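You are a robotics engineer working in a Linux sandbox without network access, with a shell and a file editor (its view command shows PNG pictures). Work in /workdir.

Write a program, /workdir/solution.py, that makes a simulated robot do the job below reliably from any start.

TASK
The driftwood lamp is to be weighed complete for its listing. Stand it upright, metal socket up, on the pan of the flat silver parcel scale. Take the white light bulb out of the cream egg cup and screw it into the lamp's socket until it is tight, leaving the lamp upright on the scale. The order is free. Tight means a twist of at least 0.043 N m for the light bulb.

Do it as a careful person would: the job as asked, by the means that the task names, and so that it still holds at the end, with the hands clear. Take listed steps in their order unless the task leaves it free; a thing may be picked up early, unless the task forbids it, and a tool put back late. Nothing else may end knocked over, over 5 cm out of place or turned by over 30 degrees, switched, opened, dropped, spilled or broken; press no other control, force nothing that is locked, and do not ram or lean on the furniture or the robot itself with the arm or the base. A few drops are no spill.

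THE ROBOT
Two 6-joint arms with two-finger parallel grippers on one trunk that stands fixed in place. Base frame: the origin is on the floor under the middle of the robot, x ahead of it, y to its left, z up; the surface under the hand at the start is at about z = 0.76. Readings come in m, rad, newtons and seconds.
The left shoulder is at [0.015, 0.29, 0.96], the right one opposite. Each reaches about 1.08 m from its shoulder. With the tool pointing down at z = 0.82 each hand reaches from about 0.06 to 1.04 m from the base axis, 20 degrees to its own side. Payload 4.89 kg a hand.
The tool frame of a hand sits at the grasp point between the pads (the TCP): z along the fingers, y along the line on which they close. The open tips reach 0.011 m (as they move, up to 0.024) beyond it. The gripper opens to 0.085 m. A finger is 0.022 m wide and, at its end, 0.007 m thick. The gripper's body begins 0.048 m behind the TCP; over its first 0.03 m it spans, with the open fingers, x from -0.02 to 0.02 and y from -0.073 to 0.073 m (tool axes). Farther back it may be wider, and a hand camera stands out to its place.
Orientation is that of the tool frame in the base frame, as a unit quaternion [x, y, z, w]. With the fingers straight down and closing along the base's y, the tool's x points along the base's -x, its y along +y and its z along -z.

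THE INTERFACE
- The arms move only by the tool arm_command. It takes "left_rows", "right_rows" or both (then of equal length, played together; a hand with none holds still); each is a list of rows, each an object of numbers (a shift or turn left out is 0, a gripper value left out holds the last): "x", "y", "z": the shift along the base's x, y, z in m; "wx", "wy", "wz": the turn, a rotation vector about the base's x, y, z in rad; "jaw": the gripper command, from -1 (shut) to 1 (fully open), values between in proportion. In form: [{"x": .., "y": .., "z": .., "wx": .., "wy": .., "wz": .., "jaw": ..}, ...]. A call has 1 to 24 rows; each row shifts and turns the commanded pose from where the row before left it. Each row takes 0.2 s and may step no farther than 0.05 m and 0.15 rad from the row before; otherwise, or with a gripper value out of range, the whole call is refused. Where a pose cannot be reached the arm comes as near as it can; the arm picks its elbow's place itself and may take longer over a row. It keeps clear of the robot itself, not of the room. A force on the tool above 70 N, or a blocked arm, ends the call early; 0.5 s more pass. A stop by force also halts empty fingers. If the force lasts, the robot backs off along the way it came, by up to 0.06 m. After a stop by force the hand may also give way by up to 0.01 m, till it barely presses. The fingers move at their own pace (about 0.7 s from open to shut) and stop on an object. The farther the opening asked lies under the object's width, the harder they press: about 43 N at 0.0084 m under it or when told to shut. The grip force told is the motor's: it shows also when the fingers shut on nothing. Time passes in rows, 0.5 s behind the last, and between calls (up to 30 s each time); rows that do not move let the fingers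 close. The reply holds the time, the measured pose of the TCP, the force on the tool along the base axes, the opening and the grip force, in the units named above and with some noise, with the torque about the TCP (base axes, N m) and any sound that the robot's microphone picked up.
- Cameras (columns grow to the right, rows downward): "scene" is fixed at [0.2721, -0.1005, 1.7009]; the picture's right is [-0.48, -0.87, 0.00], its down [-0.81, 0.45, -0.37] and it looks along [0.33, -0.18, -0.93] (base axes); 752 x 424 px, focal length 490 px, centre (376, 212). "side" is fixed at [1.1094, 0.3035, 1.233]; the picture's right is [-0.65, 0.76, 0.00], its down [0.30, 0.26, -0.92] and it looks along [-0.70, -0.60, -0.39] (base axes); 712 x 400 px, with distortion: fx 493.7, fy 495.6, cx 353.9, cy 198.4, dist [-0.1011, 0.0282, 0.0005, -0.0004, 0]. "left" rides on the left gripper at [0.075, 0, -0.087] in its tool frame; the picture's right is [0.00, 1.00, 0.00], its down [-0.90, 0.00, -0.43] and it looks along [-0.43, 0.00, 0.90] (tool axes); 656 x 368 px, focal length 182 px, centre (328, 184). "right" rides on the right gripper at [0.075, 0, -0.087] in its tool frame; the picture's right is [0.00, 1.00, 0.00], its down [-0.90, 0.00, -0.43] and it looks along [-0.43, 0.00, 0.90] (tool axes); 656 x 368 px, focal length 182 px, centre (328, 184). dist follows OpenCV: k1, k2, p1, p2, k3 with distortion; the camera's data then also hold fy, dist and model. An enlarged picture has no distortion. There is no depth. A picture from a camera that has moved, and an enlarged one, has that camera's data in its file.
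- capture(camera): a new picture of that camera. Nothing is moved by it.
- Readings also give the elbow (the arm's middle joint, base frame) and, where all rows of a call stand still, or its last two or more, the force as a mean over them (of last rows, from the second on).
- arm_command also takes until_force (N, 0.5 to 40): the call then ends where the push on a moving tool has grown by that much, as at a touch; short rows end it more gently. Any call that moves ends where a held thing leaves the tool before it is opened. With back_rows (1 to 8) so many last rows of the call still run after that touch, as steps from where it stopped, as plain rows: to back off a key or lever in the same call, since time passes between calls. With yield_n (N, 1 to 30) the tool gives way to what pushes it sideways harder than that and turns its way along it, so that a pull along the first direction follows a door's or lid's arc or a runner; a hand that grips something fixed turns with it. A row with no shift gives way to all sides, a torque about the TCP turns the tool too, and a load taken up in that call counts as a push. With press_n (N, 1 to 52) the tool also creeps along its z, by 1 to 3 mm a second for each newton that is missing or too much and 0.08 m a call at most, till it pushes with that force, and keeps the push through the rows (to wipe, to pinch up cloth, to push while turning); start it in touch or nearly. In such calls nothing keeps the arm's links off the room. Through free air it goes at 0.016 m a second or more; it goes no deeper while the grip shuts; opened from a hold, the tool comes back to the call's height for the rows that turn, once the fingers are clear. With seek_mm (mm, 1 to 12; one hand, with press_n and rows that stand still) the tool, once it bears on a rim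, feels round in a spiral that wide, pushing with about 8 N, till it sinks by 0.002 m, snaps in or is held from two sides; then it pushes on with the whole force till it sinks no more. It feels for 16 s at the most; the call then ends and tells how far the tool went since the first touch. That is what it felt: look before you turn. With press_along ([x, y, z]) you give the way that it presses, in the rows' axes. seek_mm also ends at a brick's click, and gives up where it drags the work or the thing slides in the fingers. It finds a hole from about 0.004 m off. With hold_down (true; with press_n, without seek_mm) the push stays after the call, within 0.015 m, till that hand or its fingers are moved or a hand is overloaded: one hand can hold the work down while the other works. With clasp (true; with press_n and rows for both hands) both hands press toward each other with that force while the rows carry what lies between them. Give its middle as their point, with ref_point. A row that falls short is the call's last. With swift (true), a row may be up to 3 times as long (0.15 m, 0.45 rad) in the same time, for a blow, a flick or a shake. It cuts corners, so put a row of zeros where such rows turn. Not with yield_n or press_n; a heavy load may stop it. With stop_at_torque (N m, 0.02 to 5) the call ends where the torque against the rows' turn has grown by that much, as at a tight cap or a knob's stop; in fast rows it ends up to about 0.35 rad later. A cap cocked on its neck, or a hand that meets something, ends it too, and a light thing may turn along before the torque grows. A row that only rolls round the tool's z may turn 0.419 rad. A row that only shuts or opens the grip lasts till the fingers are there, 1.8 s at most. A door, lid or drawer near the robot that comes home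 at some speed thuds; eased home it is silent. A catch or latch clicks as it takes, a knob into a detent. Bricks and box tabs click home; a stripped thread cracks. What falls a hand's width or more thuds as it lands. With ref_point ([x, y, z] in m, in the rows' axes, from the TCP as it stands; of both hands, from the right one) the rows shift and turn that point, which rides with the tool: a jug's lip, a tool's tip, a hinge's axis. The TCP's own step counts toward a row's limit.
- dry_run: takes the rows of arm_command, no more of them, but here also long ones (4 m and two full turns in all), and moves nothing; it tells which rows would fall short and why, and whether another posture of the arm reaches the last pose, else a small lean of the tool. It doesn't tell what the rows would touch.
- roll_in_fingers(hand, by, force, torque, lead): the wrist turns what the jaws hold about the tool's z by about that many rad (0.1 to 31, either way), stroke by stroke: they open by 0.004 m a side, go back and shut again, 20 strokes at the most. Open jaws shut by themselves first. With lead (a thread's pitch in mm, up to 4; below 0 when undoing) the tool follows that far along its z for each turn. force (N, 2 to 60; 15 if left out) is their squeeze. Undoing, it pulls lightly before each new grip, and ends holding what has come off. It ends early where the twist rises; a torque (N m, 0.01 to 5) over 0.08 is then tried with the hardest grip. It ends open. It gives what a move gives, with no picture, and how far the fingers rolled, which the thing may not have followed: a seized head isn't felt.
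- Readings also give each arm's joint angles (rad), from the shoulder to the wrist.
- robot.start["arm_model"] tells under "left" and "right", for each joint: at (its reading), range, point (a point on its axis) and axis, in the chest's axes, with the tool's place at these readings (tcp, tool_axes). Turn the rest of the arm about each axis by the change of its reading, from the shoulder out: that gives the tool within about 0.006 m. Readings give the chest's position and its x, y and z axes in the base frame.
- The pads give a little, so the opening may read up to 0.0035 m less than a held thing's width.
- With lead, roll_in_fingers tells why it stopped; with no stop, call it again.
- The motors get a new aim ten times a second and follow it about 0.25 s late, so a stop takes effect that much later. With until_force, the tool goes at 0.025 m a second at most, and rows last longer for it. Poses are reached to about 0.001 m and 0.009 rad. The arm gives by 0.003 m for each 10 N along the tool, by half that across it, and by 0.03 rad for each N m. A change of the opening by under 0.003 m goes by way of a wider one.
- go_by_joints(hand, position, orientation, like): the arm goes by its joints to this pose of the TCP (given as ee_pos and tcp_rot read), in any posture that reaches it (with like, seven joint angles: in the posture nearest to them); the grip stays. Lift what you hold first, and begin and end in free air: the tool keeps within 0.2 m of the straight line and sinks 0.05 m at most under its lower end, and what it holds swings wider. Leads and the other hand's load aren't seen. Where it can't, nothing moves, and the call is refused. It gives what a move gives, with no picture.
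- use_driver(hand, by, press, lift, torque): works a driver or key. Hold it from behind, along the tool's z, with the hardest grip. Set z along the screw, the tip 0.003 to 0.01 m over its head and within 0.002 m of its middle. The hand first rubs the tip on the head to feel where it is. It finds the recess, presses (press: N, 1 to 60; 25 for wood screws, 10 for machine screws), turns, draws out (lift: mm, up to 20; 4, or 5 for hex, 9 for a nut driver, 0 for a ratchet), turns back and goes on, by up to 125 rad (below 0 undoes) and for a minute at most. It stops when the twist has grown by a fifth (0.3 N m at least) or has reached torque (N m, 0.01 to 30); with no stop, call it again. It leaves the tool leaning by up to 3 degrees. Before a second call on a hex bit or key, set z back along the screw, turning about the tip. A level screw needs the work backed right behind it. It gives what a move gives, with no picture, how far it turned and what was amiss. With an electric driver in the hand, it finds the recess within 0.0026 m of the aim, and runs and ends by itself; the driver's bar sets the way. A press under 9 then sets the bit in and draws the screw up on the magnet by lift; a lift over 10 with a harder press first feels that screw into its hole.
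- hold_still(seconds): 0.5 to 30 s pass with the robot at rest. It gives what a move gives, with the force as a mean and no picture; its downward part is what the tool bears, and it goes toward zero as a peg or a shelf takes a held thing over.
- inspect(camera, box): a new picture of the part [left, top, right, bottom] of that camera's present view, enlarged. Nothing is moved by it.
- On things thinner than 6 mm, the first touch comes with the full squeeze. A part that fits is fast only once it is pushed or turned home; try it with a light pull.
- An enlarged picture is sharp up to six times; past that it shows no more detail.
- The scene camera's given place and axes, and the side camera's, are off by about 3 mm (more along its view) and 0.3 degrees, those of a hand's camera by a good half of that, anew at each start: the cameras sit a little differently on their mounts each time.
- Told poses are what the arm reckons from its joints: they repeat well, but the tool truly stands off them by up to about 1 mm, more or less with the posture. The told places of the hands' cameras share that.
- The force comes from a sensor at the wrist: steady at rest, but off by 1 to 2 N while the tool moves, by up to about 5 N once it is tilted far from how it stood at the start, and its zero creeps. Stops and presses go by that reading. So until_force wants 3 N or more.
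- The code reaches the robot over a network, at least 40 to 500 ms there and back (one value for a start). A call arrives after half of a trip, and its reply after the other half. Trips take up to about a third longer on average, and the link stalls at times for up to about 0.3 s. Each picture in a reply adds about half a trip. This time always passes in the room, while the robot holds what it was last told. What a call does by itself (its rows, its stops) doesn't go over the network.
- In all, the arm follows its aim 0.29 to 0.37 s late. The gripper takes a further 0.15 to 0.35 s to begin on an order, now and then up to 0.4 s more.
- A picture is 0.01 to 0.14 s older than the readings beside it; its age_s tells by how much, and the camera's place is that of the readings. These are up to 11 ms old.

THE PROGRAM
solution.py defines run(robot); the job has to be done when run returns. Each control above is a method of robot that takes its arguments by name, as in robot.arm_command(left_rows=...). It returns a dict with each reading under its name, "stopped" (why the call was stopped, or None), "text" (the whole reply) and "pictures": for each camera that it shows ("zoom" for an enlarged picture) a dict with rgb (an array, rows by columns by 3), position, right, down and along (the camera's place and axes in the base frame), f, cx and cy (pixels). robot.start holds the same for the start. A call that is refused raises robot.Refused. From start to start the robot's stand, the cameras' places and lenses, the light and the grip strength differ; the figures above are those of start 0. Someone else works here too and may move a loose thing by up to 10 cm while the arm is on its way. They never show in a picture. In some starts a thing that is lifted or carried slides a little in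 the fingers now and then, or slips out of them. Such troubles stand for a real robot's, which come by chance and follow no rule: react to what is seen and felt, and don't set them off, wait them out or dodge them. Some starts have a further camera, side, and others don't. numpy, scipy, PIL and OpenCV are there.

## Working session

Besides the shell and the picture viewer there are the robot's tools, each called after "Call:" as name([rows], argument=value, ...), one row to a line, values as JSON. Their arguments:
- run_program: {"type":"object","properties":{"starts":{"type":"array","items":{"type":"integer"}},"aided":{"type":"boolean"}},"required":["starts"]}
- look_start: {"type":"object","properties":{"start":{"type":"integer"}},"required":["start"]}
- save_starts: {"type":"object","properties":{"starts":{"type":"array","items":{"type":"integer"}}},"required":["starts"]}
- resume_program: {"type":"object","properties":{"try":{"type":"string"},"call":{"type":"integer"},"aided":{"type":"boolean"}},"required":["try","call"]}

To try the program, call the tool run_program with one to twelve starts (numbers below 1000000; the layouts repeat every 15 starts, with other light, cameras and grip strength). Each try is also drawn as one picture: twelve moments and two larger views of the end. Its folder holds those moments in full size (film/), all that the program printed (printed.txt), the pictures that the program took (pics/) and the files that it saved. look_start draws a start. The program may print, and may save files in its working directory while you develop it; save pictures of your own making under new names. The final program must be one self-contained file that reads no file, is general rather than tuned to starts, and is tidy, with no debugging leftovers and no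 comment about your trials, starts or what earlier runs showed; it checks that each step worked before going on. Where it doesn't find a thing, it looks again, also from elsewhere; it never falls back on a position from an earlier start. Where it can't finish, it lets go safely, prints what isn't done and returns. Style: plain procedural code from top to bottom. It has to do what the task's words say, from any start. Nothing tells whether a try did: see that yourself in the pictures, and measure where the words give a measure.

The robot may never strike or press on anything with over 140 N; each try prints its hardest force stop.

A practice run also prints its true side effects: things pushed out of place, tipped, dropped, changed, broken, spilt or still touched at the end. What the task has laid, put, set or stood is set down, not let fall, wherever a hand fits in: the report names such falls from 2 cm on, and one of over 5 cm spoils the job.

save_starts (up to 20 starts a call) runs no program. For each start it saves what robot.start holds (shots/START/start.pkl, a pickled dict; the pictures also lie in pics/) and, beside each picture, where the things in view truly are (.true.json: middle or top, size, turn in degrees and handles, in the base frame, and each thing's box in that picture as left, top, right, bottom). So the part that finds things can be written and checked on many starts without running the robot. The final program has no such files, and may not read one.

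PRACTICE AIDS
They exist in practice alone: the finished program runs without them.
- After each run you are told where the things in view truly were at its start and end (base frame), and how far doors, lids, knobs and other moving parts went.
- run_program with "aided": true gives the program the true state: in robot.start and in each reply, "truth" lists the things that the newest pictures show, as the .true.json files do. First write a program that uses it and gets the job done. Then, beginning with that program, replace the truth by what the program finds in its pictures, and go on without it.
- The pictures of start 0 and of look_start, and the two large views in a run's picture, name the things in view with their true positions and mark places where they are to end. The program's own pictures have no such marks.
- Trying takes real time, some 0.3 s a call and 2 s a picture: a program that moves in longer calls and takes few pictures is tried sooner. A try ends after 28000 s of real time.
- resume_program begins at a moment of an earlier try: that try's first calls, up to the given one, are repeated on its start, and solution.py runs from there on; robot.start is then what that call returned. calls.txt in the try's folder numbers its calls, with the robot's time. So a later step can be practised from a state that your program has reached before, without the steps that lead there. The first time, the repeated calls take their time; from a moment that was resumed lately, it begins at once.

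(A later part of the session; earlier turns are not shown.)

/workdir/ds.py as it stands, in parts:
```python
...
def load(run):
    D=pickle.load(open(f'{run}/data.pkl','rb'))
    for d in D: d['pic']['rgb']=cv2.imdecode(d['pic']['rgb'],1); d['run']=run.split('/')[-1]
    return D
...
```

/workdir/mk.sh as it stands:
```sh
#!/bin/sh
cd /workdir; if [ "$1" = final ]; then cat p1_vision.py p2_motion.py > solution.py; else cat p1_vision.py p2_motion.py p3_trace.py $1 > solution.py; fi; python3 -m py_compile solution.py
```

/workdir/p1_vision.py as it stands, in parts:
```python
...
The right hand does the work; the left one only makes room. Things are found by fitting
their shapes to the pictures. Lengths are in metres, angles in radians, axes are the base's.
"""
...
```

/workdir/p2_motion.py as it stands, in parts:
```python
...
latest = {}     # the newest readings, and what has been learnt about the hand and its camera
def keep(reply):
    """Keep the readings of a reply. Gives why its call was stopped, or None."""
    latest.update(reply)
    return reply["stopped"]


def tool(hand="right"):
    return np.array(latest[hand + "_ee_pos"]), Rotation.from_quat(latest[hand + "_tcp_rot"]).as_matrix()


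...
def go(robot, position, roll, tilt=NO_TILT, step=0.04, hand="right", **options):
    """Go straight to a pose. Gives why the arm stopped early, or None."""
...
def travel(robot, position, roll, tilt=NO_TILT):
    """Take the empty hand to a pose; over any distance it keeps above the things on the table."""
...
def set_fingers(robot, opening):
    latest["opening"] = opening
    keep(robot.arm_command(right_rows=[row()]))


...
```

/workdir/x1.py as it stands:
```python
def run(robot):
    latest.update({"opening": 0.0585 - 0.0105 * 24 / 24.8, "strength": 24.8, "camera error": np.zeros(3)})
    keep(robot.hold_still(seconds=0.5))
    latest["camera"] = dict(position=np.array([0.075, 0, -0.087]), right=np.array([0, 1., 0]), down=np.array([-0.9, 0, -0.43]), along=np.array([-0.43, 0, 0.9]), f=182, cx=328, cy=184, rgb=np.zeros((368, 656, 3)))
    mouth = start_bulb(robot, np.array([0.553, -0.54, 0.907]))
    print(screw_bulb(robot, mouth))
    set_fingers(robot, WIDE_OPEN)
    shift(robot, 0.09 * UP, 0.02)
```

```bash
cd /workdir && ls shots | tr '\n' ' '; python3 - <<'EOF'
import pickle,glob
m={}
for d in glob.glob('shots/*/start.pkl'):
    s=pickle.load(open(d,'rb')); m[tuple(round(float(x),3) for x in s['pictures']['scene']['position'])]=int(d.split('/')[1])
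print(len(m))
open('startmap.py','w').write('\n_STARTS = '+repr(m)+'\n')
EOF
cat > x3.py <<'EOF'

# ---- injected faults
import inspect as _ins
_ev = {}
def _note(*a): print('  ##', *a, file=_log, flush=True)
def _offset(name, key, by, nth=1):
    f = globals()[name]; n = [0]
    def g(*a, **k):
        r = f(*a, **k)
        if r is not None:
            n[0] += 1
            if n[0] == nth:
                _note('offset', name, by)
                r = dict(r, **{key: r[key] + by}) if key else r + by
        return r
    globals()[name] = g
def _slip(within, nth, frac, opening):
    f = globals()['follow']; n = [0]
    def g(robot, poses, hand="right", **k):
        if any(fr.function == within for fr in _ins.stack(0)):
            n[0] += 1
            if n[0] == nth:
                f(robot, poses[:max(1, int(len(poses) * frac))], hand, **k)
                o = latest['opening']; _note('slip', within, tool()[0])
                set_fingers(robot, opening); keep(robot.hold_still(seconds=0.5)); set_fingers(robot, o)
                return "the held thing left the tool"
        return f(robot, poses, hand, **k)
    globals()['follow'] = g
_run = run
def run(robot):
    s = _STARTS[tuple(round(float(x), 3) for x in robot.start['pictures']['scene']['position'])]
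    for f, *a in PLAN[s]: f(*a)
    _run(robot)
EOF
cat > plan.py <<'EOF'
PLAN = {
 0: [(_offset,'lamp_in','mouth',[0.07,-0.07,0]),(_offset,'globe_in',None,[-0.1,0,0]),(_offset,'scale_in','pan',[0.07,0.07,0])],
 1: [(_offset,'hover_over_lamp','mouth',[0.03,0,0]),(_offset,'hover_over_bulb',None,[0,0.03,0])],
 2: [(_slip,'stand_lamp_up',1,0.5,0.06)],
 3: [(_slip,'carry_lamp',2,0.6,0.06)],
 4: [(_slip,'carry_lamp',4,0.45,0.06)],
 5: [(_slip,'fetch_bulb',2,0.4,0.075)],
 6: [(_slip,'fetch_bulb',2,1.0,0.075)],
 7: [(_slip,'fetch_bulb',3,0.5,0.075)],
}
EOF
./mk.sh "startmap.py x3.py plan.py"
```

```text
0 1 10 11 12 13 14 15 16 17 18 19 2 3 4 5 6 7 8 9 20
```

Call:
run_program(starts=[0,1,2,3,4,5,6,7], aided=true)

```text
start 0: the program ran to its end; ended at 280 s after 165 calls; force stops 0; side effects: none; picture: runs/016_start0/film.png
truly, at the start (base frame, m): driftwood lamp middle [0.639, 0.006, 0.803], turned 178.0 degrees; parcel scale pan top [0.503, -0.5, 0.778], turned -90.0 degrees; lamp switch middle [0.631, 0.036, 0.806], slid to 0.0 (shut 0.0, open 0.007); lamp cord middle [0.648, -0.345, 0.764]; parcel scale middle [0.485, -0.5, 0.769], turned -90.0 degrees; lamp plug middle [0.785, -0.41, 0.769], turned 0.0 degrees; towel tassel middle [0.751, 0.047, 0.782]; towel tassel middle [0.763, 0.042, 0.778]; spray cleaner trigger middle [0.903, -0.584, 0.985], turned to -0.0 degrees (shut 0.0, open 20.0); woven basket middle [0.819, 0.128, 0.847], turned -90.0 degrees; towel tassel middle [0.781, 0.037, 0.78]; spray cleaner middle [0.89, -0.55, 0.895], turned 110.0 degrees; towel tassel middle [0.796, 0.036, 0.782]; fringed towel middle [0.811, 0.125, 0.78], its own corners [[0.87, 0.186, 0.783], [0.872, 0.063, 0.776], [0.879, 0.064, 0.797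], [0.875, 0.186, 0.793]], 26% lying open; sponge middle [0.875, -0.42, 0.776]; towel tassel middle [0.815, 0.036, 0.782]
truly, at the end (base frame, m): driftwood lamp middle [0.502, -0.503, 0.843], turned 85.0 degrees; parcel scale pan top [0.503, -0.5, 0.778], turned -90.0 degrees; light bulb middle [0.502, -0.494, 0.938], turned 74.0 degrees; coffee mug middle [0.519, 0.546, 0.819], turned -90.0 degrees; lamp switch middle [0.499, -0.494, 0.872], slid to 0.0 (shut 0.0, open 0.007); footed bowl middle [0.627, 0.463, 0.794], turned -90.0 degrees; china coaster middle [0.518, 0.556, 0.766], turned -90.0 degrees; lamp cord middle [0.633, -0.391, 0.767]; parcel scale middle [0.485, -0.5, 0.769], turned -90.0 degrees; smoked glass leaf dish middle [0.674, 0.578, 0.772], turned -90.0 degrees
truly, parts that move: lamp switch slides from 0 (shut) to 7 (open) mm: 0 at the start, 0 to 0 on the way, 0 at the end; spray cleaner trigger turns from 0 (shut) to 20 (open) degrees: -0 at the start, -0 to -0 on the way, -0 at the end; parcel scale tare button slides from 0 (shut) to 2 (open) mm: -0 at the start, -0 to -0 on the way, -0 at the end; centre contact slides from 0 (shut) to 2 (open) mm: -0 at the start, -0 to -0 on the way, -0 at the end
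Done: the lamp stands on the scale with its bulb screwed tight.

start 1: the program ran to its end; ended at 366 s after 168 calls; force stops 0; side effects: none; picture: runs/016_start1/film.png
truly, at the start (base frame, m): driftwood lamp middle [0.689, -0.044, 0.803], turned 178.0 degrees; parcel scale pan top [0.553, -0.55, 0.778], turned -90.0 degrees; lamp cord middle [0.698, -0.395, 0.764]; lamp plug middle [0.835, -0.46, 0.769], turned 0.0 degrees; parcel scale middle [0.535, -0.55, 0.769], turned -90.0 degrees; lamp switch middle [0.681, -0.014, 0.806], slid to 0.0 (shut 0.0, open 0.007); spray cleaner trigger middle [0.952, -0.635, 0.985], turned to -0.0 degrees (shut 0.0, open 20.0); spray cleaner middle [0.94, -0.6, 0.895], turned 110.0 degrees; sponge middle [0.925, -0.47, 0.776]; parcel scale tare button middle [0.449, -0.605, 0.779], slid to -0.0 (shut 0.0, open 0.002); blue egg cup middle [0.93, -0.335, 0.791], turned -90.0 degrees; light bulb middle [0.9, -0.22, 0.819], turned -90.0 degrees; china egg cup middle [0.9, -0.22, 0.781], turned -90.0 degrees; woven basket middle [0.869, 0.077, 0.847], turned -90.0 degrees; towel tassel middle [0.801, -0.003, 0.782]; towel tassel middle [0.813, -0.009, 0.778]
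truly, at the end (base frame, m): driftwood lamp middle [0.553, -0.552, 0.843], turned 88.0 degrees; parcel scale pan top [0.553, -0.55, 0.778], turned -90.0 degrees; coffee mug middle [0.569, 0.496, 0.819], turned -90.0 degrees; light bulb middle [0.554, -0.543, 0.938], turned 78.0 degrees; china coaster middle [0.568, 0.506, 0.766], turned -90.0 degrees; footed bowl middle [0.678, 0.412, 0.794], turned -90.0 degrees; lamp switch middle [0.55, -0.543, 0.872], slid to 0.0 (shut 0.0, open 0.007)
truly, parts that move: lamp switch slides from 0 (shut) to 7 (open) mm: 0 at the start, 0 to 0 on the way, 0 at the end; spray cleaner trigger turns from 0 (shut) to 20 (open) degrees: -0 at the start, -0 to -0 on the way, -0 at the end; parcel scale tare button slides from 0 (shut) to 2 (open) mm: -0 at the start, -0 to -0 on the way, -0 at the end; centre contact slides from 0 (shut) to 2 (open) mm: -0 at the start, -0 to 1.2 on the way, 1.2 at the end
Done: the lamp stands on the scale with its bulb screwed tight.

start 2: the program ran to its end; ended at 285 s after 152 calls; force stops 0; side effects: none; picture: runs/016_start2/film.png
truly, at the start (base frame, m): driftwood lamp middle [0.639, -0.044, 0.803], turned 178.0 degrees; parcel scale pan top [0.503, -0.55, 0.778], turned -90.0 degrees; parcel scale middle [0.485, -0.55, 0.769], turned -90.0 degrees; lamp switch middle [0.631, -0.014, 0.806], slid to 0.0 (shut 0.0, open 0.007); parcel scale tare button middle [0.399, -0.605, 0.779], slid to -0.0 (shut 0.0, open 0.002); lamp cord middle [0.648, -0.395, 0.764]; towel tassel middle [0.751, -0.003, 0.782]; lamp plug middle [0.785, -0.46, 0.769], turned 0.0 degrees; woven basket middle [0.819, 0.078, 0.847], turned -90.0 degrees; towel tassel middle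 [0.763, -0.008, 0.778]; towel tassel middle [0.781, -0.013, 0.78]; fringed towel middle [0.811, 0.075, 0.78], its own corners [[0.87, 0.136, 0.783], [0.872, 0.013, 0.776], [0.879, 0.014, 0.797], [0.875, 0.136, 0.793]], 26% lying open; towel tassel middle [0.796, -0.014, 0.782]; plastic wrap middle [0.813, 0.229, 0.798]; round wooden tray middle [0.816, 0.07, 0.771], turned -90.0 degrees; spray cleaner trigger middle [0.903, -0.634, 0.985], turned to -0.0 degrees (shut 0.0, open 20.0)
truly, at the end (base frame, m): driftwood lamp middle [0.507, -0.552, 0.843], turned 94.0 degrees; parcel scale pan top [0.503, -0.55, 0.778], turned -90.0 degrees; coffee mug middle [0.519, 0.496, 0.819], turned -90.0 degrees; light bulb middle [0.506, -0.543, 0.938], turned 81.0 degrees; china coaster middle [0.518, 0.506, 0.766], turned -90.0 degrees; footed bowl middle [0.627, 0.413, 0.794], turned -90.0 degrees; lamp switch middle [0.503, -0.543, 0.872], slid to 0.0 (shut 0.0, open 0.007); smoked glass leaf dish middle [0.674, 0.528, 0.772], turned -90.0 degrees; lamp cord middle [0.633, -0.436, 0.767]
truly, parts that move: lamp switch slides from 0 (shut) to 7 (open) mm: 0 at the start, 0 to 0 on the way, 0 at the end; parcel scale tare button slides from 0 (shut) to 2 (open) mm: -0 at the start, -0 to -0 on the way, -0 at the end; spray cleaner trigger turns from 0 (shut) to 20 (open) degrees: -0 at the start, -0 to -0 on the way, -0 at the end; centre contact slides from 0 (shut) to 2 (open) mm: -0 at the start, -0 to 1.2 on the way, 1.2 at the end
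Done: the lamp stands on the scale with its bulb screwed tight.

start 3: the program ran to its end; ended at 289 s after 160 calls; force stops 0; side effects: none; picture: runs/016_start3/film.png
truly, at the start (base frame, m): driftwood lamp middle [0.639, 0.006, 0.803], turned 178.0 degrees; parcel scale pan top [0.503, -0.5, 0.778], turned -90.0 degrees; parcel scale middle [0.485, -0.5, 0.769], turned -90.0 degrees; towel tassel middle [0.751, 0.047, 0.782]; woven basket middle [0.819, 0.127, 0.847], turned -90.0 degrees; lamp cord middle [0.648, -0.345, 0.764]; towel tassel middle [0.763, 0.041, 0.778]; parcel scale tare button middle [0.399, -0.555, 0.779], slid to -0.0 (shut 0.0, open 0.002); towel tassel middle [0.781, 0.037, 0.78]; towel tassel middle [0.796, 0.036, 0.782]; fringed towel middle [0.812, 0.125, 0.78], its own corners [[0.87, 0.186, 0.783], [0.872, 0.063, 0.776], [0.879, 0.064, 0.797], [0.875, 0.186, 0.793]], 26% lying open; towel tassel middle [0.815, 0.036, 0.782]; towel tassel middle [0.832, 0.036, 0.782]; round wooden tray middle [0.817, 0.12, 0.771], turned -90.0 degrees; towel tassel middle [0.847, 0.037, 0.781]; plastic wrap middle [0.813, 0.279, 0.798]
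truly, at the end (base frame, m): driftwood lamp middle [0.505, -0.498, 0.843], turned 87.0 degrees; parcel scale pan top [0.503, -0.5, 0.778], turned -90.0 degrees; light bulb middle [0.505, -0.489, 0.938], turned 83.0 degrees; coffee mug middle [0.519, 0.546, 0.819], turned -90.0 degrees; lamp switch middle [0.502, -0.488, 0.872], slid to 0.0 (shut 0.0, open 0.007); footed bowl middle [0.628, 0.462, 0.794], turned -90.0 degrees; china coaster middle [0.518, 0.556, 0.766], turned -90.0 degrees; lamp cord middle [0.635, -0.392, 0.766]; parcel scale middle [0.485, -0.5, 0.769], turned -90.0 degrees; smoked glass leaf dish middle [0.674, 0.578, 0.772], turned -90.0 degrees
truly, parts that move: parcel scale tare button slides from 0 (shut) to 2 (open) mm: -0 at the start, -0 to -0 on the way, -0 at the end; spray cleaner trigger turns from 0 (shut) to 20 (open) degrees: -0 at the start, -0 to -0 on the way, -0 at the end; lamp switch slides from 0 (shut) to 7 (open) mm: 0 at the start, 0 to 0 on the way, 0 at the end; centre contact slides from 0 (shut) to 2 (open) mm: -0 at the start, -0 to 1.2 on the way, 1.2 at the end
Done: the lamp stands on the scale with its bulb screwed tight.

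start 4: the program ran to its end; ended at 273 s after 161 calls; force stops 0; side effects: none; picture: runs/016_start4/film.png
truly, at the start (base frame, m): driftwood lamp middle [0.689, -0.044, 0.803], turned 178.0 degrees; parcel scale pan top [0.553, -0.55, 0.778], turned -90.0 degrees; parcel scale middle [0.535, -0.55, 0.769], turned -90.0 degrees; lamp cord middle [0.698, -0.395, 0.764]; parcel scale tare button middle [0.449, -0.605, 0.779], slid to -0.0 (shut 0.0, open 0.002); towel tassel middle [0.801, -0.003, 0.782]; woven basket middle [0.869, 0.078, 0.847], turned -90.0 degrees; towel tassel middle [0.813, -0.008, 0.778]; towel tassel middle [0.831, -0.013, 0.78]; fringed towel middle [0.861, 0.075, 0.78], its own corners [[0.92, 0.136, 0.783], [0.922, 0.013, 0.776], [0.929, 0.014, 0.797], [0.925, 0.136, 0.793]], 26% lying open; plastic wrap middle [0.863, 0.229, 0.798]; footed bowl middle [0.677, 0.413, 0.794], turned -90.0 degrees; towel tassel middle [0.846, -0.014, 0.782]; espresso cup middle [0.851, 0.229, 0.797], turned -90.0 degrees; round wooden tray middle [0.866, 0.07, 0.771], turned -90.0 degrees; lamp plug middle [0.835, -0.46, 0.769], turned 0.0 degrees
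truly, at the end (base frame, m): driftwood lamp middle [0.558, -0.55, 0.843], turned 89.0 degrees; parcel scale pan top [0.553, -0.55, 0.778], turned -90.0 degrees; coffee mug middle [0.569, 0.496, 0.819], turned -90.0 degrees; light bulb middle [0.559, -0.541, 0.938], turned 82.0 degrees; china coaster middle [0.568, 0.506, 0.766], turned -90.0 degrees; footed bowl middle [0.677, 0.413, 0.794], turned -90.0 degrees; lamp switch middle [0.555, -0.541, 0.872], slid to 0.0 (shut 0.0, open 0.007)
truly, parts that move: parcel scale tare button slides from 0 (shut) to 2 (open) mm: -0 at the start, -0 to -0 on the way, -0 at the end; lamp switch slides from 0 (shut) to 7 (open) mm: 0 at the start, 0 to 0 on the way, 0 at the end; centre contact slides from 0 (shut) to 2 (open) mm: -0 at the start, -0 to 1.2 on the way, 1.2 at the end
Done: the lamp stands on the scale with its bulb screwed tight.

start 5: the program ran to its end; ended at 339 s after 179 calls; force stops 0; side effects: none; picture: runs/016_start5/film.png
truly, at the start (base frame, m): driftwood lamp middle [0.639, -0.044, 0.803], turned 178.0 degrees; parcel scale pan top [0.503, -0.55, 0.778], turned -90.0 degrees; lamp switch middle [0.631, -0.014, 0.806], slid to 0.0 (shut 0.0, open 0.007); parcel scale middle [0.485, -0.55, 0.769], turned -90.0 degrees; towel tassel middle [0.751, -0.003, 0.782]; parcel scale tare button middle [0.399, -0.605, 0.779], slid to -0.0 (shut 0.0, open 0.002); woven basket middle [0.819, 0.077, 0.847], turned -90.0 degrees; towel tassel middle [0.763, -0.009, 0.778]; lamp cord middle [0.648, -0.395, 0.764]; towel tassel middle [0.781, -0.013, 0.78]; towel tassel middle [0.796, -0.014, 0.782]; spray cleaner trigger middle [0.902, -0.635, 0.985], turned to -0.0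 degrees (shut 0.0, open 20.0); fringed towel middle [0.811, 0.075, 0.78], its own corners [[0.87, 0.136, 0.783], [0.872, 0.013, 0.776], [0.879, 0.014, 0.797], [0.875, 0.136, 0.793]], 26% lying open; towel tassel middle [0.815, -0.014, 0.782]; round wooden tray middle [0.817, 0.07, 0.771], turned -90.0 degrees; towel tassel middle [0.832, -0.014, 0.782]
truly, at the end (base frame, m): driftwood lamp middle [0.504, -0.545, 0.843], turned 92.0 degrees; parcel scale pan top [0.503, -0.55, 0.778], turned -90.0 degrees; coffee mug middle [0.519, 0.496, 0.819], turned -90.0 degrees; light bulb middle [0.504, -0.536, 0.938], turned 77.0 degrees; china coaster middle [0.518, 0.506, 0.766], turned -90.0 degrees; footed bowl middle [0.628, 0.412, 0.794], turned -90.0 degrees; lamp switch middle [0.501, -0.536, 0.872], slid to 0.0 (shut 0.0, open 0.007); smoked glass leaf dish middle [0.674, 0.528, 0.772], turned -90.0 degrees; lamp cord middle [0.632, -0.439, 0.767]
truly, parts that move: lamp switch slides from 0 (shut) to 7 (open) mm: 0 at the start, 0 to 0 on the way, 0 at the end; parcel scale tare button slides from 0 (shut) to 2 (open) mm: -0 at the start, -0 to -0 on the way, -0 at the end; spray cleaner trigger turns from 0 (shut) to 20 (open) degrees: -0 at the start, -0 to -0 on the way, -0 at the end; centre contact slides from 0 (shut) to 2 (open) mm: -0 at the start, -0 to 1.2 on the way, 1.2 at the end
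Done: the lamp stands on the scale with its bulb screwed tight.

start 6: the program ran to its end; ended at 384 s after 216 calls; force stops 0; side effects: none; picture: runs/016_start6/film.png
truly, at the start (base frame, m): driftwood lamp middle [0.639, 0.006, 0.803], turned 178.0 degrees; parcel scale pan top [0.503, -0.5, 0.778], turned -90.0 degrees; lamp switch middle [0.631, 0.036, 0.806], slid to 0.0 (shut 0.0, open 0.007); woven basket middle [0.819, 0.128, 0.847], turned -90.0 degrees; towel tassel middle [0.751, 0.047, 0.782]; towel tassel middle [0.763, 0.042, 0.778]; fringed towel middle [0.811, 0.125, 0.78], its own corners [[0.87, 0.186, 0.783], [0.872, 0.063, 0.776], [0.879, 0.064, 0.797], [0.875, 0.186, 0.793]], 26% lying open; towel tassel middle [0.781, 0.037, 0.78]; parcel scale middle [0.485, -0.5, 0.769], turned -90.0 degrees; towel tassel middle [0.796, 0.036, 0.782]; round wooden tray middle [0.816, 0.12, 0.771], turned -90.0 degrees; towel tassel middle [0.815, 0.036, 0.782]; plastic wrap middle [0.813, 0.279, 0.798]; towel tassel middle [0.832, 0.036, 0.782]; espresso cup middle [0.801, 0.279, 0.797], turned -90.0 degrees; lamp cord middle [0.648, -0.345, 0.764]
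truly, at the end (base frame, m): driftwood lamp middle [0.502, -0.502, 0.843], turned 93.0 degrees; parcel scale pan top [0.503, -0.5, 0.778], turned -90.0 degrees; light bulb middle [0.501, -0.493, 0.938], turned 83.0 degrees; coffee mug middle [0.519, 0.546, 0.819], turned -90.0 degrees; lamp switch middle [0.498, -0.493, 0.872], slid to 0.0 (shut 0.0, open 0.007); footed bowl middle [0.627, 0.463, 0.794], turned -90.0 degrees; china coaster middle [0.518, 0.556, 0.766], turned -90.0 degrees; lamp cord middle [0.633, -0.39, 0.767]; parcel scale middle [0.485, -0.5, 0.769], turned -90.0 degrees; smoked glass leaf dish middle [0.674, 0.578, 0.772], turned -90.0 degrees
truly, parts that move: lamp switch slides from 0 (shut) to 7 (open) mm: 0 at the start, 0 to 0 on the way, 0 at the end; parcel scale tare button slides from 0 (shut) to 2 (open) mm: -0 at the start, -0 to -0 on the way, -0 at the end; spray cleaner trigger turns from 0 (shut) to 20 (open) degrees: -0 at the start, -0 to -0 on the way, -0 at the end; centre contact slides from 0 (shut) to 2 (open) mm: -0 at the start, -0 to 1.2 on the way, 1.2 at the end
Done: the lamp stands on the scale with its bulb screwed tight.

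start 7: the program ran to its end; ended at 325 s after 174 calls; force stops 0; side effects: none; picture: runs/016_start7/film.png
truly, at the start (base frame, m): driftwood lamp middle [0.689, -0.044, 0.803], turned 178.0 degrees; parcel scale pan top [0.553, -0.55, 0.778], turned -90.0 degrees; parcel scale middle [0.535, -0.55, 0.769], turned -90.0 degrees; parcel scale tare button middle [0.449, -0.605, 0.779], slid to -0.0 (shut 0.0, open 0.002); lamp cord middle [0.698, -0.395, 0.764]; towel tassel middle [0.801, -0.003, 0.782]; towel tassel middle [0.813, -0.008, 0.778]; woven basket middle [0.869, 0.078, 0.847], turned -90.0 degrees; towel tassel middle [0.831, -0.013, 0.78]; towel tassel middle [0.846, -0.014, 0.782]; towel tassel middle [0.865, -0.014, 0.782]; fringed towel middle [0.861, 0.075, 0.78], its own corners [[0.92, 0.136, 0.783], [0.922, 0.013, 0.776], [0.929, 0.014, 0.797], [0.925, 0.136, 0.793]], 26% lying open; towel tassel middle [0.882, -0.014, 0.782]; round wooden tray middle [0.866, 0.07, 0.771], turned -90.0 degrees; towel tassel middle [0.897, -0.013, 0.781]; plastic wrap middle [0.863, 0.229, 0.798]
truly, at the end (base frame, m): driftwood lamp middle [0.556, -0.553, 0.843], turned 92.0 degrees; parcel scale pan top [0.553, -0.55, 0.778], turned -90.0 degrees; coffee mug middle [0.569, 0.496, 0.819], turned -90.0 degrees; light bulb middle [0.556, -0.544, 0.938], turned 79.0 degrees; china coaster middle [0.568, 0.506, 0.766], turned -90.0 degrees; footed bowl middle [0.677, 0.413, 0.794], turned -90.0 degrees; lamp switch middle [0.552, -0.544, 0.872], slid to 0.0 (shut 0.0, open 0.007); right long flap middle [0.585, 0.744, 0.931], turned to 104.0 degrees (shut 0.0, open 150.0)
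truly, parts that move: parcel scale tare button slides from 0 (shut) to 2 (open) mm: -0 at the start, -0 to -0 on the way, -0 at the end; right long flap turns from 0 (shut) to 150 (open) degrees: 104 at the start, 104 to 104 on the way, 104 at the end; spray cleaner trigger turns from 0 (shut) to 20 (open) degrees: -0 at the start, -0 to -0 on the way, -0 at the end; lamp switch slides from 0 (shut) to 7 (open) mm: 0 at the start, 0 to 0 on the way, 0 at the end; centre contact slides from 0 (shut) to 2 (open) mm: -0 at the start, -0 to 1.2 on the way, 1.2 at the end
Done: the lamp stands on the scale with its bulb screwed tight.
```

```bash
cd /workdir && for s in 6 7; do echo == $s; awk '/## slip/{p=1} p{print}' runs/016_start$s/log.txt | grep -v "twist" | head -24 | cut -c1-190; done
```

```text
== 6
  ## slip fetch_bulb [ 0.8506 -0.17    0.9025]
 116.5 fetch_bulb -> False @[0.8509, -0.1692, 0.9025] w0.0467 0.2 F[0.0, -0.1, -0.2] T[0.02, 0.0, 0.0]
 120.0 let_go -> None @[0.8508, -0.1693, 1.0023] w0.0848 0.1 F[-0.5, 0.2, -0.1] T[-0.05, -0.05, -0.02]
 124.2 scale_in -> {pan=[ 0.5013 -0.5019  0.778 ] yaw=6.2868}
 126.7 scale_in -> {pan=[ 0.5036 -0.4995  0.778 ] yaw=0.0046}
 128.6 lamp_close_in -> {mouth=[ 0.5017 -0.4934  0.9064] yaw=99 upright=True}
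 131.4 lamp_close_in -> {mouth=[ 0.5016 -0.4933  0.9071] yaw=100 upright=True}
 131.4 scale_in -> {pan=[ 0.5035 -0.5     0.778 ] yaw=-0.0007}
 145.6 measure_socket -> {mouth=[ 0.5013 -0.493   0.907 ] axis=[ 0.0035 -0.0021  1.    ]}
 150.5 globe_in -> [ 0.8533 -0.1642  0.8325]
 155.2  globe_in -> [ 0.8505 -0.1655  0.8419]
 156.9  globe_in -> [ 0.8501 -0.1654  0.8423]
 156.9 hover_over_bulb -> [ 0.8501 -0.1654  0.8423]
 164.1  grip_globe -> True @[0.8497, -0.1653, 0.8426] w0.0596 21.6 F[-0.1, 0.0, 1.3] T[-0.08, 0.0, 0.01]
 172.9 fetch_bulb -> True @[0.572, -0.4932, 1.0143] w0.0596 22.1 F[-0.1, 0.0, -0.4] T[0.01, 0.02, -0.03]
 173.9  bulb_in_hand -> {centre=[ 0.5712 -0.4925  1.0127] axis=[0.0099 0.124  0.9922]} @[0.5708, -0.4929, 1.0129] w0.0596 21.9 F[0.3, 0.4, -0.4] T[-0.05, 0.05, -0.02]
  !! 177.2 [0.5277, -0.4769, 1.0099] 0.0596 stopped in row 5 (right hand): the arm was blocked (forearm on something outside); the commanded pose is now the measured one []
 177.2 start_bulb -> None
 181.7 bulb_in_hand -> {centre=[ 0.8504 -0.1649  1.0095] axis=[0.005  0.1289 0.9916]} @[0.8501, -0.165, 1.0098] w0.0596 21.9 F[-0.5, 0.3, -0.6] T[-0.07, -0.07, 0.0]
 184.6 bulb_in_hand -> {centre=[ 0.8509 -0.1659  0.8926] axis=[ 0.005  -0.01    0.9999]} @[0.8506, -0.1663, 0.8928] w0.0596 21.8 F[-0.2, 0.6, -0.2] T[-0.08, -0.03, 0.02]
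 192.4 let_go -> None @[0.8494, -0.166, 0.9423] w0.0848 0.0 F[0.1, 0.4, -0.4] T[-0.05, 0.02, 0.0]
 197.7 scale_in -> {pan=[ 0.5013 -0.5019  0.778 ] yaw=6.2863}
 201.1 scale_in -> {pan=[ 0.5037 -0.4998  0.778 ] yaw=0.0047}
 203.2 lamp_close_in -> {mouth=[ 0.5013 -0.4933  0.9073] yaw=99 upright=True}
== 7
  ## slip fetch_bulb [ 0.809  -0.3044  0.9022]
 124.5 fetch_bulb -> False @[0.8101, -0.3039, 0.9024] w0.048 0.1 F[-0.1, 0.9, -0.1] T[-0.12, -0.02, 0.0]
 128.1 let_go -> None @[0.8099, -0.3043, 1.0026] w0.0848 0.1 F[0.1, 0.0, -0.7] T[0.01, 0.02, -0.02]
 132.2 scale_in -> {pan=[ 0.5478 -0.5507  0.778 ] yaw=-0.0016}
 135.7 scale_in -> {pan=[ 0.5544 -0.5502  0.778 ] yaw=0.0021}
 137.8 lamp_close_in -> {mouth=[ 0.5552 -0.5419  0.9056] yaw=99 upright=True}
 140.5 lamp_close_in -> {mouth=[ 0.5545 -0.5421  0.9074] yaw=99 upright=True}
 140.5 scale_in -> {pan=[ 0.5541 -0.5502  0.778 ] yaw=-0.0002}
 155.4 measure_socket -> {mouth=[ 0.5546 -0.542   0.9073] axis=[ 0.0046 -0.0003  1.    ]}
 161.0 globe_in -> [ 0.8073 -0.3045  0.8341]
 166.1  globe_in -> [ 0.8098 -0.3036  0.8368]
 167.9  globe_in -> [ 0.8095 -0.3037  0.8365]
 167.9 hover_over_bulb -> [ 0.8095 -0.3037  0.8365]
 175.6  grip_globe -> True @[0.8101, -0.3034, 0.8366] w0.0596 23.1 F[0.1, 0.1, 0.8] T[-0.03, -0.01, 0.0]
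 183.2 fetch_bulb -> True @[0.6248, -0.5447, 1.0135] w0.0596 22.9 F[-0.3, 0.8, -1.1] T[-0.1, -0.05, -0.01]
 184.3  bulb_in_hand -> {centre=[ 0.6241 -0.5446  1.013 ] axis=[0. 0. 1.]} @[0.6249, -0.5445, 1.0131] w0.0596 23.1 F[-0.1, 0.6, -0.8] T[-0.09, -0.02, -0.02]
 187.2  bulb_in_hand -> {centre=[ 0.5547 -0.542   1.0085] axis=[ 0.    -0.005  1.   ]} @[0.5554, -0.5419, 1.0086] w0.0596 23.0 F[0.7, 0.0, -0.9] T[0.01, 0.09, 0.0]
 189.0  bulb_in_hand -> {centre=[ 0.5541 -0.5423  0.9912] axis=[-0.005  0.     1.   ]} @[0.5549, -0.5422, 0.9913] w0.0596 23.3 F[-0.3, 0.3, 0.0] T[-0.04, -0.06, 0.0]
 193.6  lower_to_touch -> True @[0.5558, -0.5417, 0.9701] w0.0596 23.0 F[0.2, 0.6, 0.0] T[-0.03, -0.02, -0.01]
 200.8  bulb_in_hand -> {centre=[ 0.555  -0.5423  0.9683] axis=[0.01   0.005  0.9999]} @[0.5537, -0.5421, 0.9684] w0.0596 22.8 F[1.3, -0.7, 3.9] T[-0.07, -0.02, 0.0]
 200.8 start_bulb -> [ 0.5545 -0.542   0.9068]
 208.4 bulb_in_hand -> {centre=[ 0.5549 -0.543   0.9682] axis=[0.    0.005 1.   ]} @[0.5531, -0.542, 0.9659] w0.078 0.1 F[-0.5, 0.1, 0.0] T[-0.02, -0.08, -0.02]
 213.0 grip_globe -> True @[0.555, -0.5431, 0.9683] w0.0596 22.3 F[0.2, 1.1, -0.3] T[-0.13, 0.02, -0.03]
 227.5 bulb_in_hand -> {centre=[ 0.5547 -0.5428  0.9664] axis=[-0.005  0.     1.   ]} @[0.5546, -0.5433, 0.9633] w0.078 0.1 F[-0.5, 0.5, 0.4] T[-0.08, -0.09, -0.01]
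```

View /workdir/runs/016_start7/film.png

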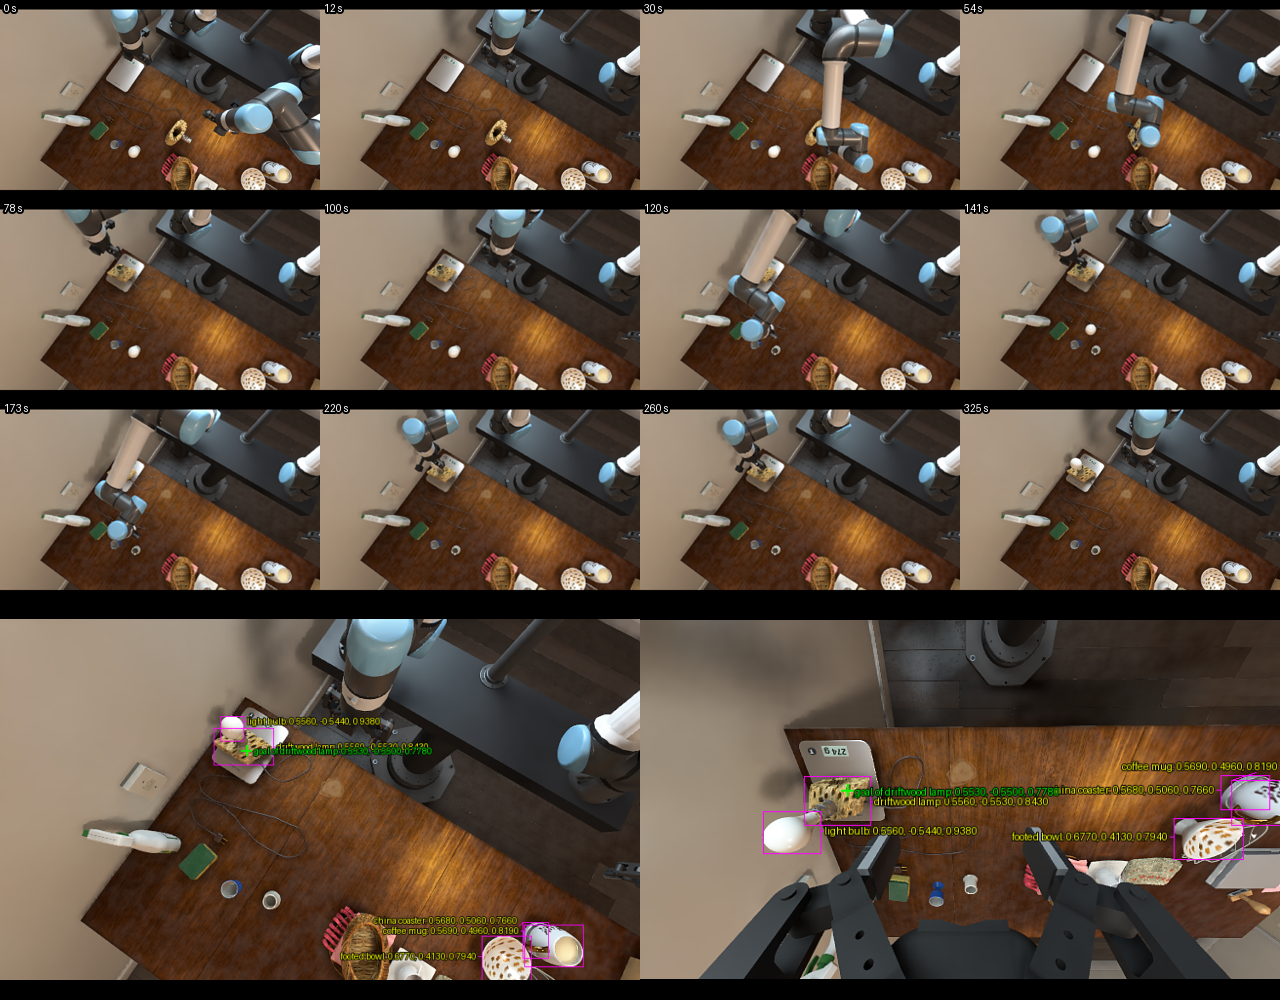

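```bash
cd /workdir && cat > x1.py <<'EOF'

def run(robot):
    latest.update({"opening": 0.066, "strength": 25.3, "camera error": np.zeros(3)})
    keep(robot.start)
    pan = np.array([t for t in robot.start['truth'] if t['name'].startswith('parcel scale pan')][0].get('top', None) or [t for t in robot.start['truth'] if t['name'].startswith('parcel scale pan')][0]['centre'])
    for z in (0.96, 0.89):
        travel(robot, np.array([pan[0], pan[1] + 0.03, z]), 0.0)
        for dy in np.arange(0.015, -0.05, -0.003):
            s = go(robot, np.array([pan[0], pan[1] + dy, z]), 0.0)
            err = tool()[0][1] - pan[1] - dy
            if s or err > 0.002:
                print('z', z, 'cmd', round(dy, 4), 'reached', round(tool()[0][1] - pan[1], 4), s and s[:90], latest['right_joint angles'])
                break
        else: print('free')
    travel(robot, np.array([pan[0], pan[1] + 0.05, 1.0]), 0.0)
EOF
./mk.sh x1.py
```

```text
(no output)
```

Call:
run_program(starts=[0,1], aided=true)

```text
start 0: the program ran to its end; ended at 28 s after 26 calls; force stops 0; side effects: none; picture: runs/017_start0/film.png
truly, at the start (base frame, m): driftwood lamp middle [0.639, 0.006, 0.803], turned 178.0 degrees; parcel scale pan top [0.503, -0.5, 0.778], turned -90.0 degrees; lamp switch middle [0.631, 0.036, 0.806], slid to 0.0 (shut 0.0, open 0.007); lamp cord middle [0.648, -0.345, 0.764]; parcel scale middle [0.485, -0.5, 0.769], turned -90.0 degrees; lamp plug middle [0.785, -0.41, 0.769], turned 0.0 degrees; towel tassel middle [0.751, 0.047, 0.782]; towel tassel middle [0.763, 0.042, 0.778]; spray cleaner trigger middle [0.903, -0.584, 0.985], turned to -0.0 degrees (shut 0.0, open 20.0); woven basket middle [0.819, 0.128, 0.847], turned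 -90.0 degrees; towel tassel middle [0.781, 0.037, 0.78]; spray cleaner middle [0.89, -0.55, 0.895], turned 110.0 degrees; towel tassel middle [0.796, 0.036, 0.782]; fringed towel middle [0.811, 0.125, 0.78], its own corners [[0.87, 0.186, 0.783], [0.872, 0.063, 0.776], [0.879, 0.064, 0.797], [0.875, 0.186, 0.793]], 26% lying open; sponge middle [0.875, -0.42, 0.776]; towel tassel middle [0.815, 0.036, 0.782]
truly, at the end (base frame, m): driftwood lamp middle [0.639, 0.006, 0.803], turned 178.0 degrees; parcel scale pan top [0.503, -0.5, 0.778], turned -90.0 degrees; lamp switch middle [0.631, 0.036, 0.806], slid to 0.0 (shut 0.0, open 0.007); parcel scale middle [0.485, -0.5, 0.769], turned -90.0 degrees; parcel scale tare button middle [0.399, -0.555, 0.779], slid to -0.0 (shut 0.0, open 0.002); towel tassel middle [0.751, 0.047, 0.782]; lamp cord middle [0.648, -0.345, 0.764]; towel tassel middle [0.763, 0.042, 0.778]; woven basket middle [0.819, 0.128, 0.847], turned -90.0 degrees; towel tassel middle [0.781, 0.037, 0.78]; towel tassel middle [0.796, 0.036, 0.782]; fringed towel middle [0.811, 0.125, 0.78], its own corners [[0.87, 0.186, 0.783], [0.872, 0.063, 0.776], [0.879, 0.064, 0.797], [0.875, 0.186, 0.793]], 26% lying open; towel tassel middle [0.815, 0.036, 0.782]; round wooden tray middle [0.816, 0.12, 0.771], turned -90.0 degrees; towel tassel middle [0.832, 0.036, 0.782]; plastic wrap middle [0.813, 0.279, 0.798]
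truly, parts that move: lamp switch slides from 0 (shut) to 7 (open) mm: 0 at the start, 0 to 0 on the way, 0 at the end; spray cleaner trigger turns from 0 (shut) to 20 (open) degrees: -0 at the start, -0 to -0 on the way, -0 at the end; parcel scale tare button slides from 0 (shut) to 2 (open) mm: -0 at the start, -0 to -0 on the way, -0 at the end
z 0.96 cmd -0.012 reached -0.0096 None [-0.503, -0.035, 0.0, 2.091, 2.054, 1.571, -0.504]
z 0.89 cmd -0.015 reached -0.0126 None [-0.508, 0.073, 0.0, 2.196, 2.278, 1.571, -0.51]

start 1: the program crashed; ended at 23 s after 16 calls; force stops 0; side effects: none; picture: runs/017_start1/film.png
truly, at the start (base frame, m): driftwood lamp middle [0.689, -0.044, 0.803], turned 178.0 degrees; parcel scale pan top [0.553, -0.55, 0.778], turned -90.0 degrees; lamp cord middle [0.698, -0.395, 0.764]; lamp plug middle [0.835, -0.46, 0.769], turned 0.0 degrees; parcel scale middle [0.535, -0.55, 0.769], turned -90.0 degrees; lamp switch middle [0.681, -0.014, 0.806], slid to 0.0 (shut 0.0, open 0.007); spray cleaner trigger middle [0.952, -0.635, 0.985], turned to -0.0 degrees (shut 0.0, open 20.0); spray cleaner middle [0.94, -0.6, 0.895], turned 110.0 degrees; sponge middle [0.925, -0.47, 0.776]; parcel scale tare button middle [0.449, -0.605, 0.779], slid to -0.0 (shut 0.0, open 0.002); blue egg cup middle [0.93, -0.335, 0.791], turned -90.0 degrees; light bulb middle [0.9, -0.22, 0.819], turned -90.0 degrees; china egg cup middle [0.9, -0.22, 0.781], turned -90.0 degrees; woven basket middle [0.869, 0.077, 0.847], turned -90.0 degrees; towel tassel middle [0.801, -0.003, 0.782]; towel tassel middle [0.813, -0.009, 0.778]
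truly, at the end (base frame, m): driftwood lamp middle [0.689, -0.044, 0.803], turned 178.0 degrees; parcel scale pan top [0.553, -0.55, 0.778], turned -90.0 degrees; parcel scale middle [0.535, -0.55, 0.769], turned -90.0 degrees; parcel scale tare button middle [0.449, -0.605, 0.779], slid to -0.0 (shut 0.0, open 0.002); lamp cord middle [0.698, -0.395, 0.764]; lamp switch middle [0.681, -0.014, 0.806], slid to 0.0 (shut 0.0, open 0.007); lamp plug middle [0.835, -0.46, 0.769], turned 0.0 degrees; spray cleaner middle [0.94, -0.6, 0.895], turned 110.0 degrees; spray cleaner trigger middle [0.952, -0.635, 0.985], turned to -0.0 degrees (shut 0.0, open 20.0); woven basket middle [0.869, 0.077, 0.847], turned -90.0 degrees; towel tassel middle [0.801, -0.003, 0.782]; sponge middle [0.925, -0.47, 0.776]; towel tassel middle [0.813, -0.009, 0.778]; footed bowl middle [0.678, 0.412, 0.794], turned -90.0 degrees; plastic wrap middle [0.863, 0.229, 0.798]; towel tassel middle [0.831, -0.013, 0.78]
truly, parts that move: lamp switch slides from 0 (shut) to 7 (open) mm: 0 at the start, 0 to 0 on the way, 0 at the end; spray cleaner trigger turns from 0 (shut) to 20 (open) degrees: -0 at the start, -0 to -0 on the way, -0 at the end; parcel scale tare button slides from 0 (shut) to 2 (open) mm: -0 at the start, -0 to -0 on the way, -0 at the end
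z 0.96 cmd -0.021 reached -0.0171 None [-0.559, 0.117, 0.0, 1.934, 2.047, 1.569, -0.562]
Traceback (most recent call last):
  File "solution.py", line 898, in run
    travel(robot, np.array([pan[0], pan[1] + 0.03, z]), 0.0)
    ~~~~~~^^^^^^^^^^^^^^^^^^^^^^^^^^^^^^^^^^^^^^^^^^^^^^^^^^
  File "solution.py", line 446, in travel
    raise RuntimeError("the arm was stopped on its way")
RuntimeError: the arm was stopped on its way
```

```bash
cd /workdir && cat ds.py ed.py tile.py | head -70; ls runs/010_start31/pics | tr '\n' ' ' | sed 's/[0-9a-z_]*.json //g'; python3 - <<'EOF'
import pickle
s=pickle.load(open('/workdir/shots/0/start.pkl','rb'))
m=s['arm_model']['right']
print(m.keys() if isinstance(m,dict) else len(m))
print([j['range'] for j in m['joints']] if 'joints' in m else m)
EOF
```

```text
import pickle, cv2, numpy as np, glob, json
def load(run):
    D=pickle.load(open(f'{run}/data.pkl','rb'))
    for d in D: d['pic']['rgb']=cv2.imdecode(d['pic']['rgb'],1); d['run']=run.split('/')[-1]
    return D
def sheet(ims,cols,w,out,labels=None):
    L=[]
    for i,im in enumerate(ims):
        if im.ndim==2: im=np.dstack([np.clip(im*255,0,255).astype(np.uint8)]*3)
        im=np.ascontiguousarray(cv2.resize(im,(w,int(w*.5625)),interpolation=cv2.INTER_AREA)[:,:,::-1])
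        if labels: cv2.putText(im,str(labels[i]),(3,12),0,0.4,(0,255,255),1)
        L.append(im)
    while len(L)%cols: L.append(L[0]*0)
    cv2.imwrite(out,np.vstack([np.hstack(L[i:i+cols]) for i in range(0,len(L),cols)]))
UP=np.array([0,0,1.])
def true_lamp(t):
    y=np.radians(t['yaw']); e=np.array([np.cos(y),np.sin(y),0]); a=np.cross(e,UP) if t['tilt']>45 else UP
    return np.array(t['centre'])+.0645*a+.009*e, np.column_stack([e,np.cross(a,e),a])
def starts(ids):
    for s in ids:
        st=pickle.load(open(f'shots/{s}/start.pkl','rb')); th={}
        for f in glob.glob(f'shots/{s}/pics/*.true.json'):
            for t in json.load(open(f))['things']: th[t['name']]=t
        c=np.array(th['driftwood lamp']['centre'])
        th.setdefault('light bulb',{'centre':list(c+[.211,-.176,.016])})
        yield s,st,th
def pj(p,X):
    d=np.asarray(X)-p['position']; z=d@p['along']
    return np.stack([p['cx']+p['f']*(d@p['right'])/z, p['cy']+p['f']*(d@p['down'])/z],-1)
def loadpic(f):
    j=json.load(open(f[:-4]+'.json')); p={k:(np.array(v) if isinstance(v,list) else v) for k,v in j.items()}
    p['rgb']=cv2.imread(f)[:,:,::-1].copy(); return p
def edit(f,*pairs):
    s=open(f).read()
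    for a,b in zip(pairs[::2],pairs[1::2]):
        assert s.count(a)==1,(s.count(a),a)
        s=s.replace(a,b)
    open(f,'w').write(s)
def swap(f,start,end,new):
    s=open(f).read(); a=s.index(start); b=s.index(end,a+1) if end else len(s)
    open(f,'w').write(s[:a]+new+s[b:])
import sys, cv2, numpy as np
out=sys.argv[1]; cols=int(sys.argv[2]); w=int(sys.argv[3])
ims=[]
for f in sys.argv[4:]:
    im=cv2.imread(f); im=cv2.resize(im,(w,int(im.shape[0]*w/im.shape[1])),interpolation=cv2.INTER_AREA if w<im.shape[1] else cv2.INTER_CUBIC)
    p=f.split('/'); cv2.putText(im,(p[1][:16]+' ' if len(p)>2 else '')+p[-1][:-4],(3,12),0,0.4,(0,255,255),1); ims.append(im)
rows=[]
for i in range(0,len(ims),cols):
    r=ims[i:i+cols]; h=max(a.shape[0] for a in r)
    R=np.zeros((h,w*cols,3),np.uint8)
    for j,a in enumerate(r): R[:a.shape[0],j*w:(j+1)*w]=a
    rows.append(R)
cv2.imwrite(out,np.vstack(rows))
000_left.png 000_right.png 000_scene.png 000_side.png 001_right.png 005_scene.png 007_right.png 010_scene.png 014_zoom.png 016_zoom.png 030_zoom.png 033_zoom.png 042_right.png 043_zoom.png 053_zoom.png 056_zoom.png 057_right.png 061_zoom.png 064_zoom.png 069_scene.png 072_zoom.png 075_zoom.png 085_zoom.png 086_zoom.png 089_zoom.png 091_zoom.png 097_zoom.png 101_zoom.png 111_zoom.png 121_zoom.png 131_zoom.png 140_zoom.png 171_zoom.png dict_keys(['at', 'range', 'point', 'axis', 'slides', 'tcp', 'tool_axes'])
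{'at': [-0.27541, 0.19146, 0.0, 1.70955, 1.90101, 1.5708, -0.27559], 'range': [[-2.96706, 2.96706], [-1.65806, 1.95477], [0.0, 0.0], [0.03491, 2.86234], [-1.15192, 4.76475], [-2.96706, 2.96706], [-3.05433, 3.05433]], 'point': [[0.06, -0.42, 0.0], [0.0975, -0.2872, 0.0], [0.0975, -0.2872, 0.0], [0.1397, -0.4353, 0.4172], [0.4966, -0.5361, 0.2902], [0.5311, -0.4139, 0.2902], [0.6273, -0.4411, 0.1902]], 'axis': [[0.0, 0.0, 1.0], [0.272, 0.9623, 0.0], [0.0, 0.0, 0.0], [0.272, 0.9623, 0.0], [-0.272, -0.9623, 0.0], [-0.9623, 0.272, -0.0002], [0.0002, 0.0, -1.0]], 'slides': [False, False, False, False, False, False, False], 'tcp': [0.6274, -0.4411, 0.0481], 'tool_axes': [[-1.0, -0.0002, -0.0002], [-0.0002, 1.0, 0.0], [0.0002, 0.0, -1.0]]}
```

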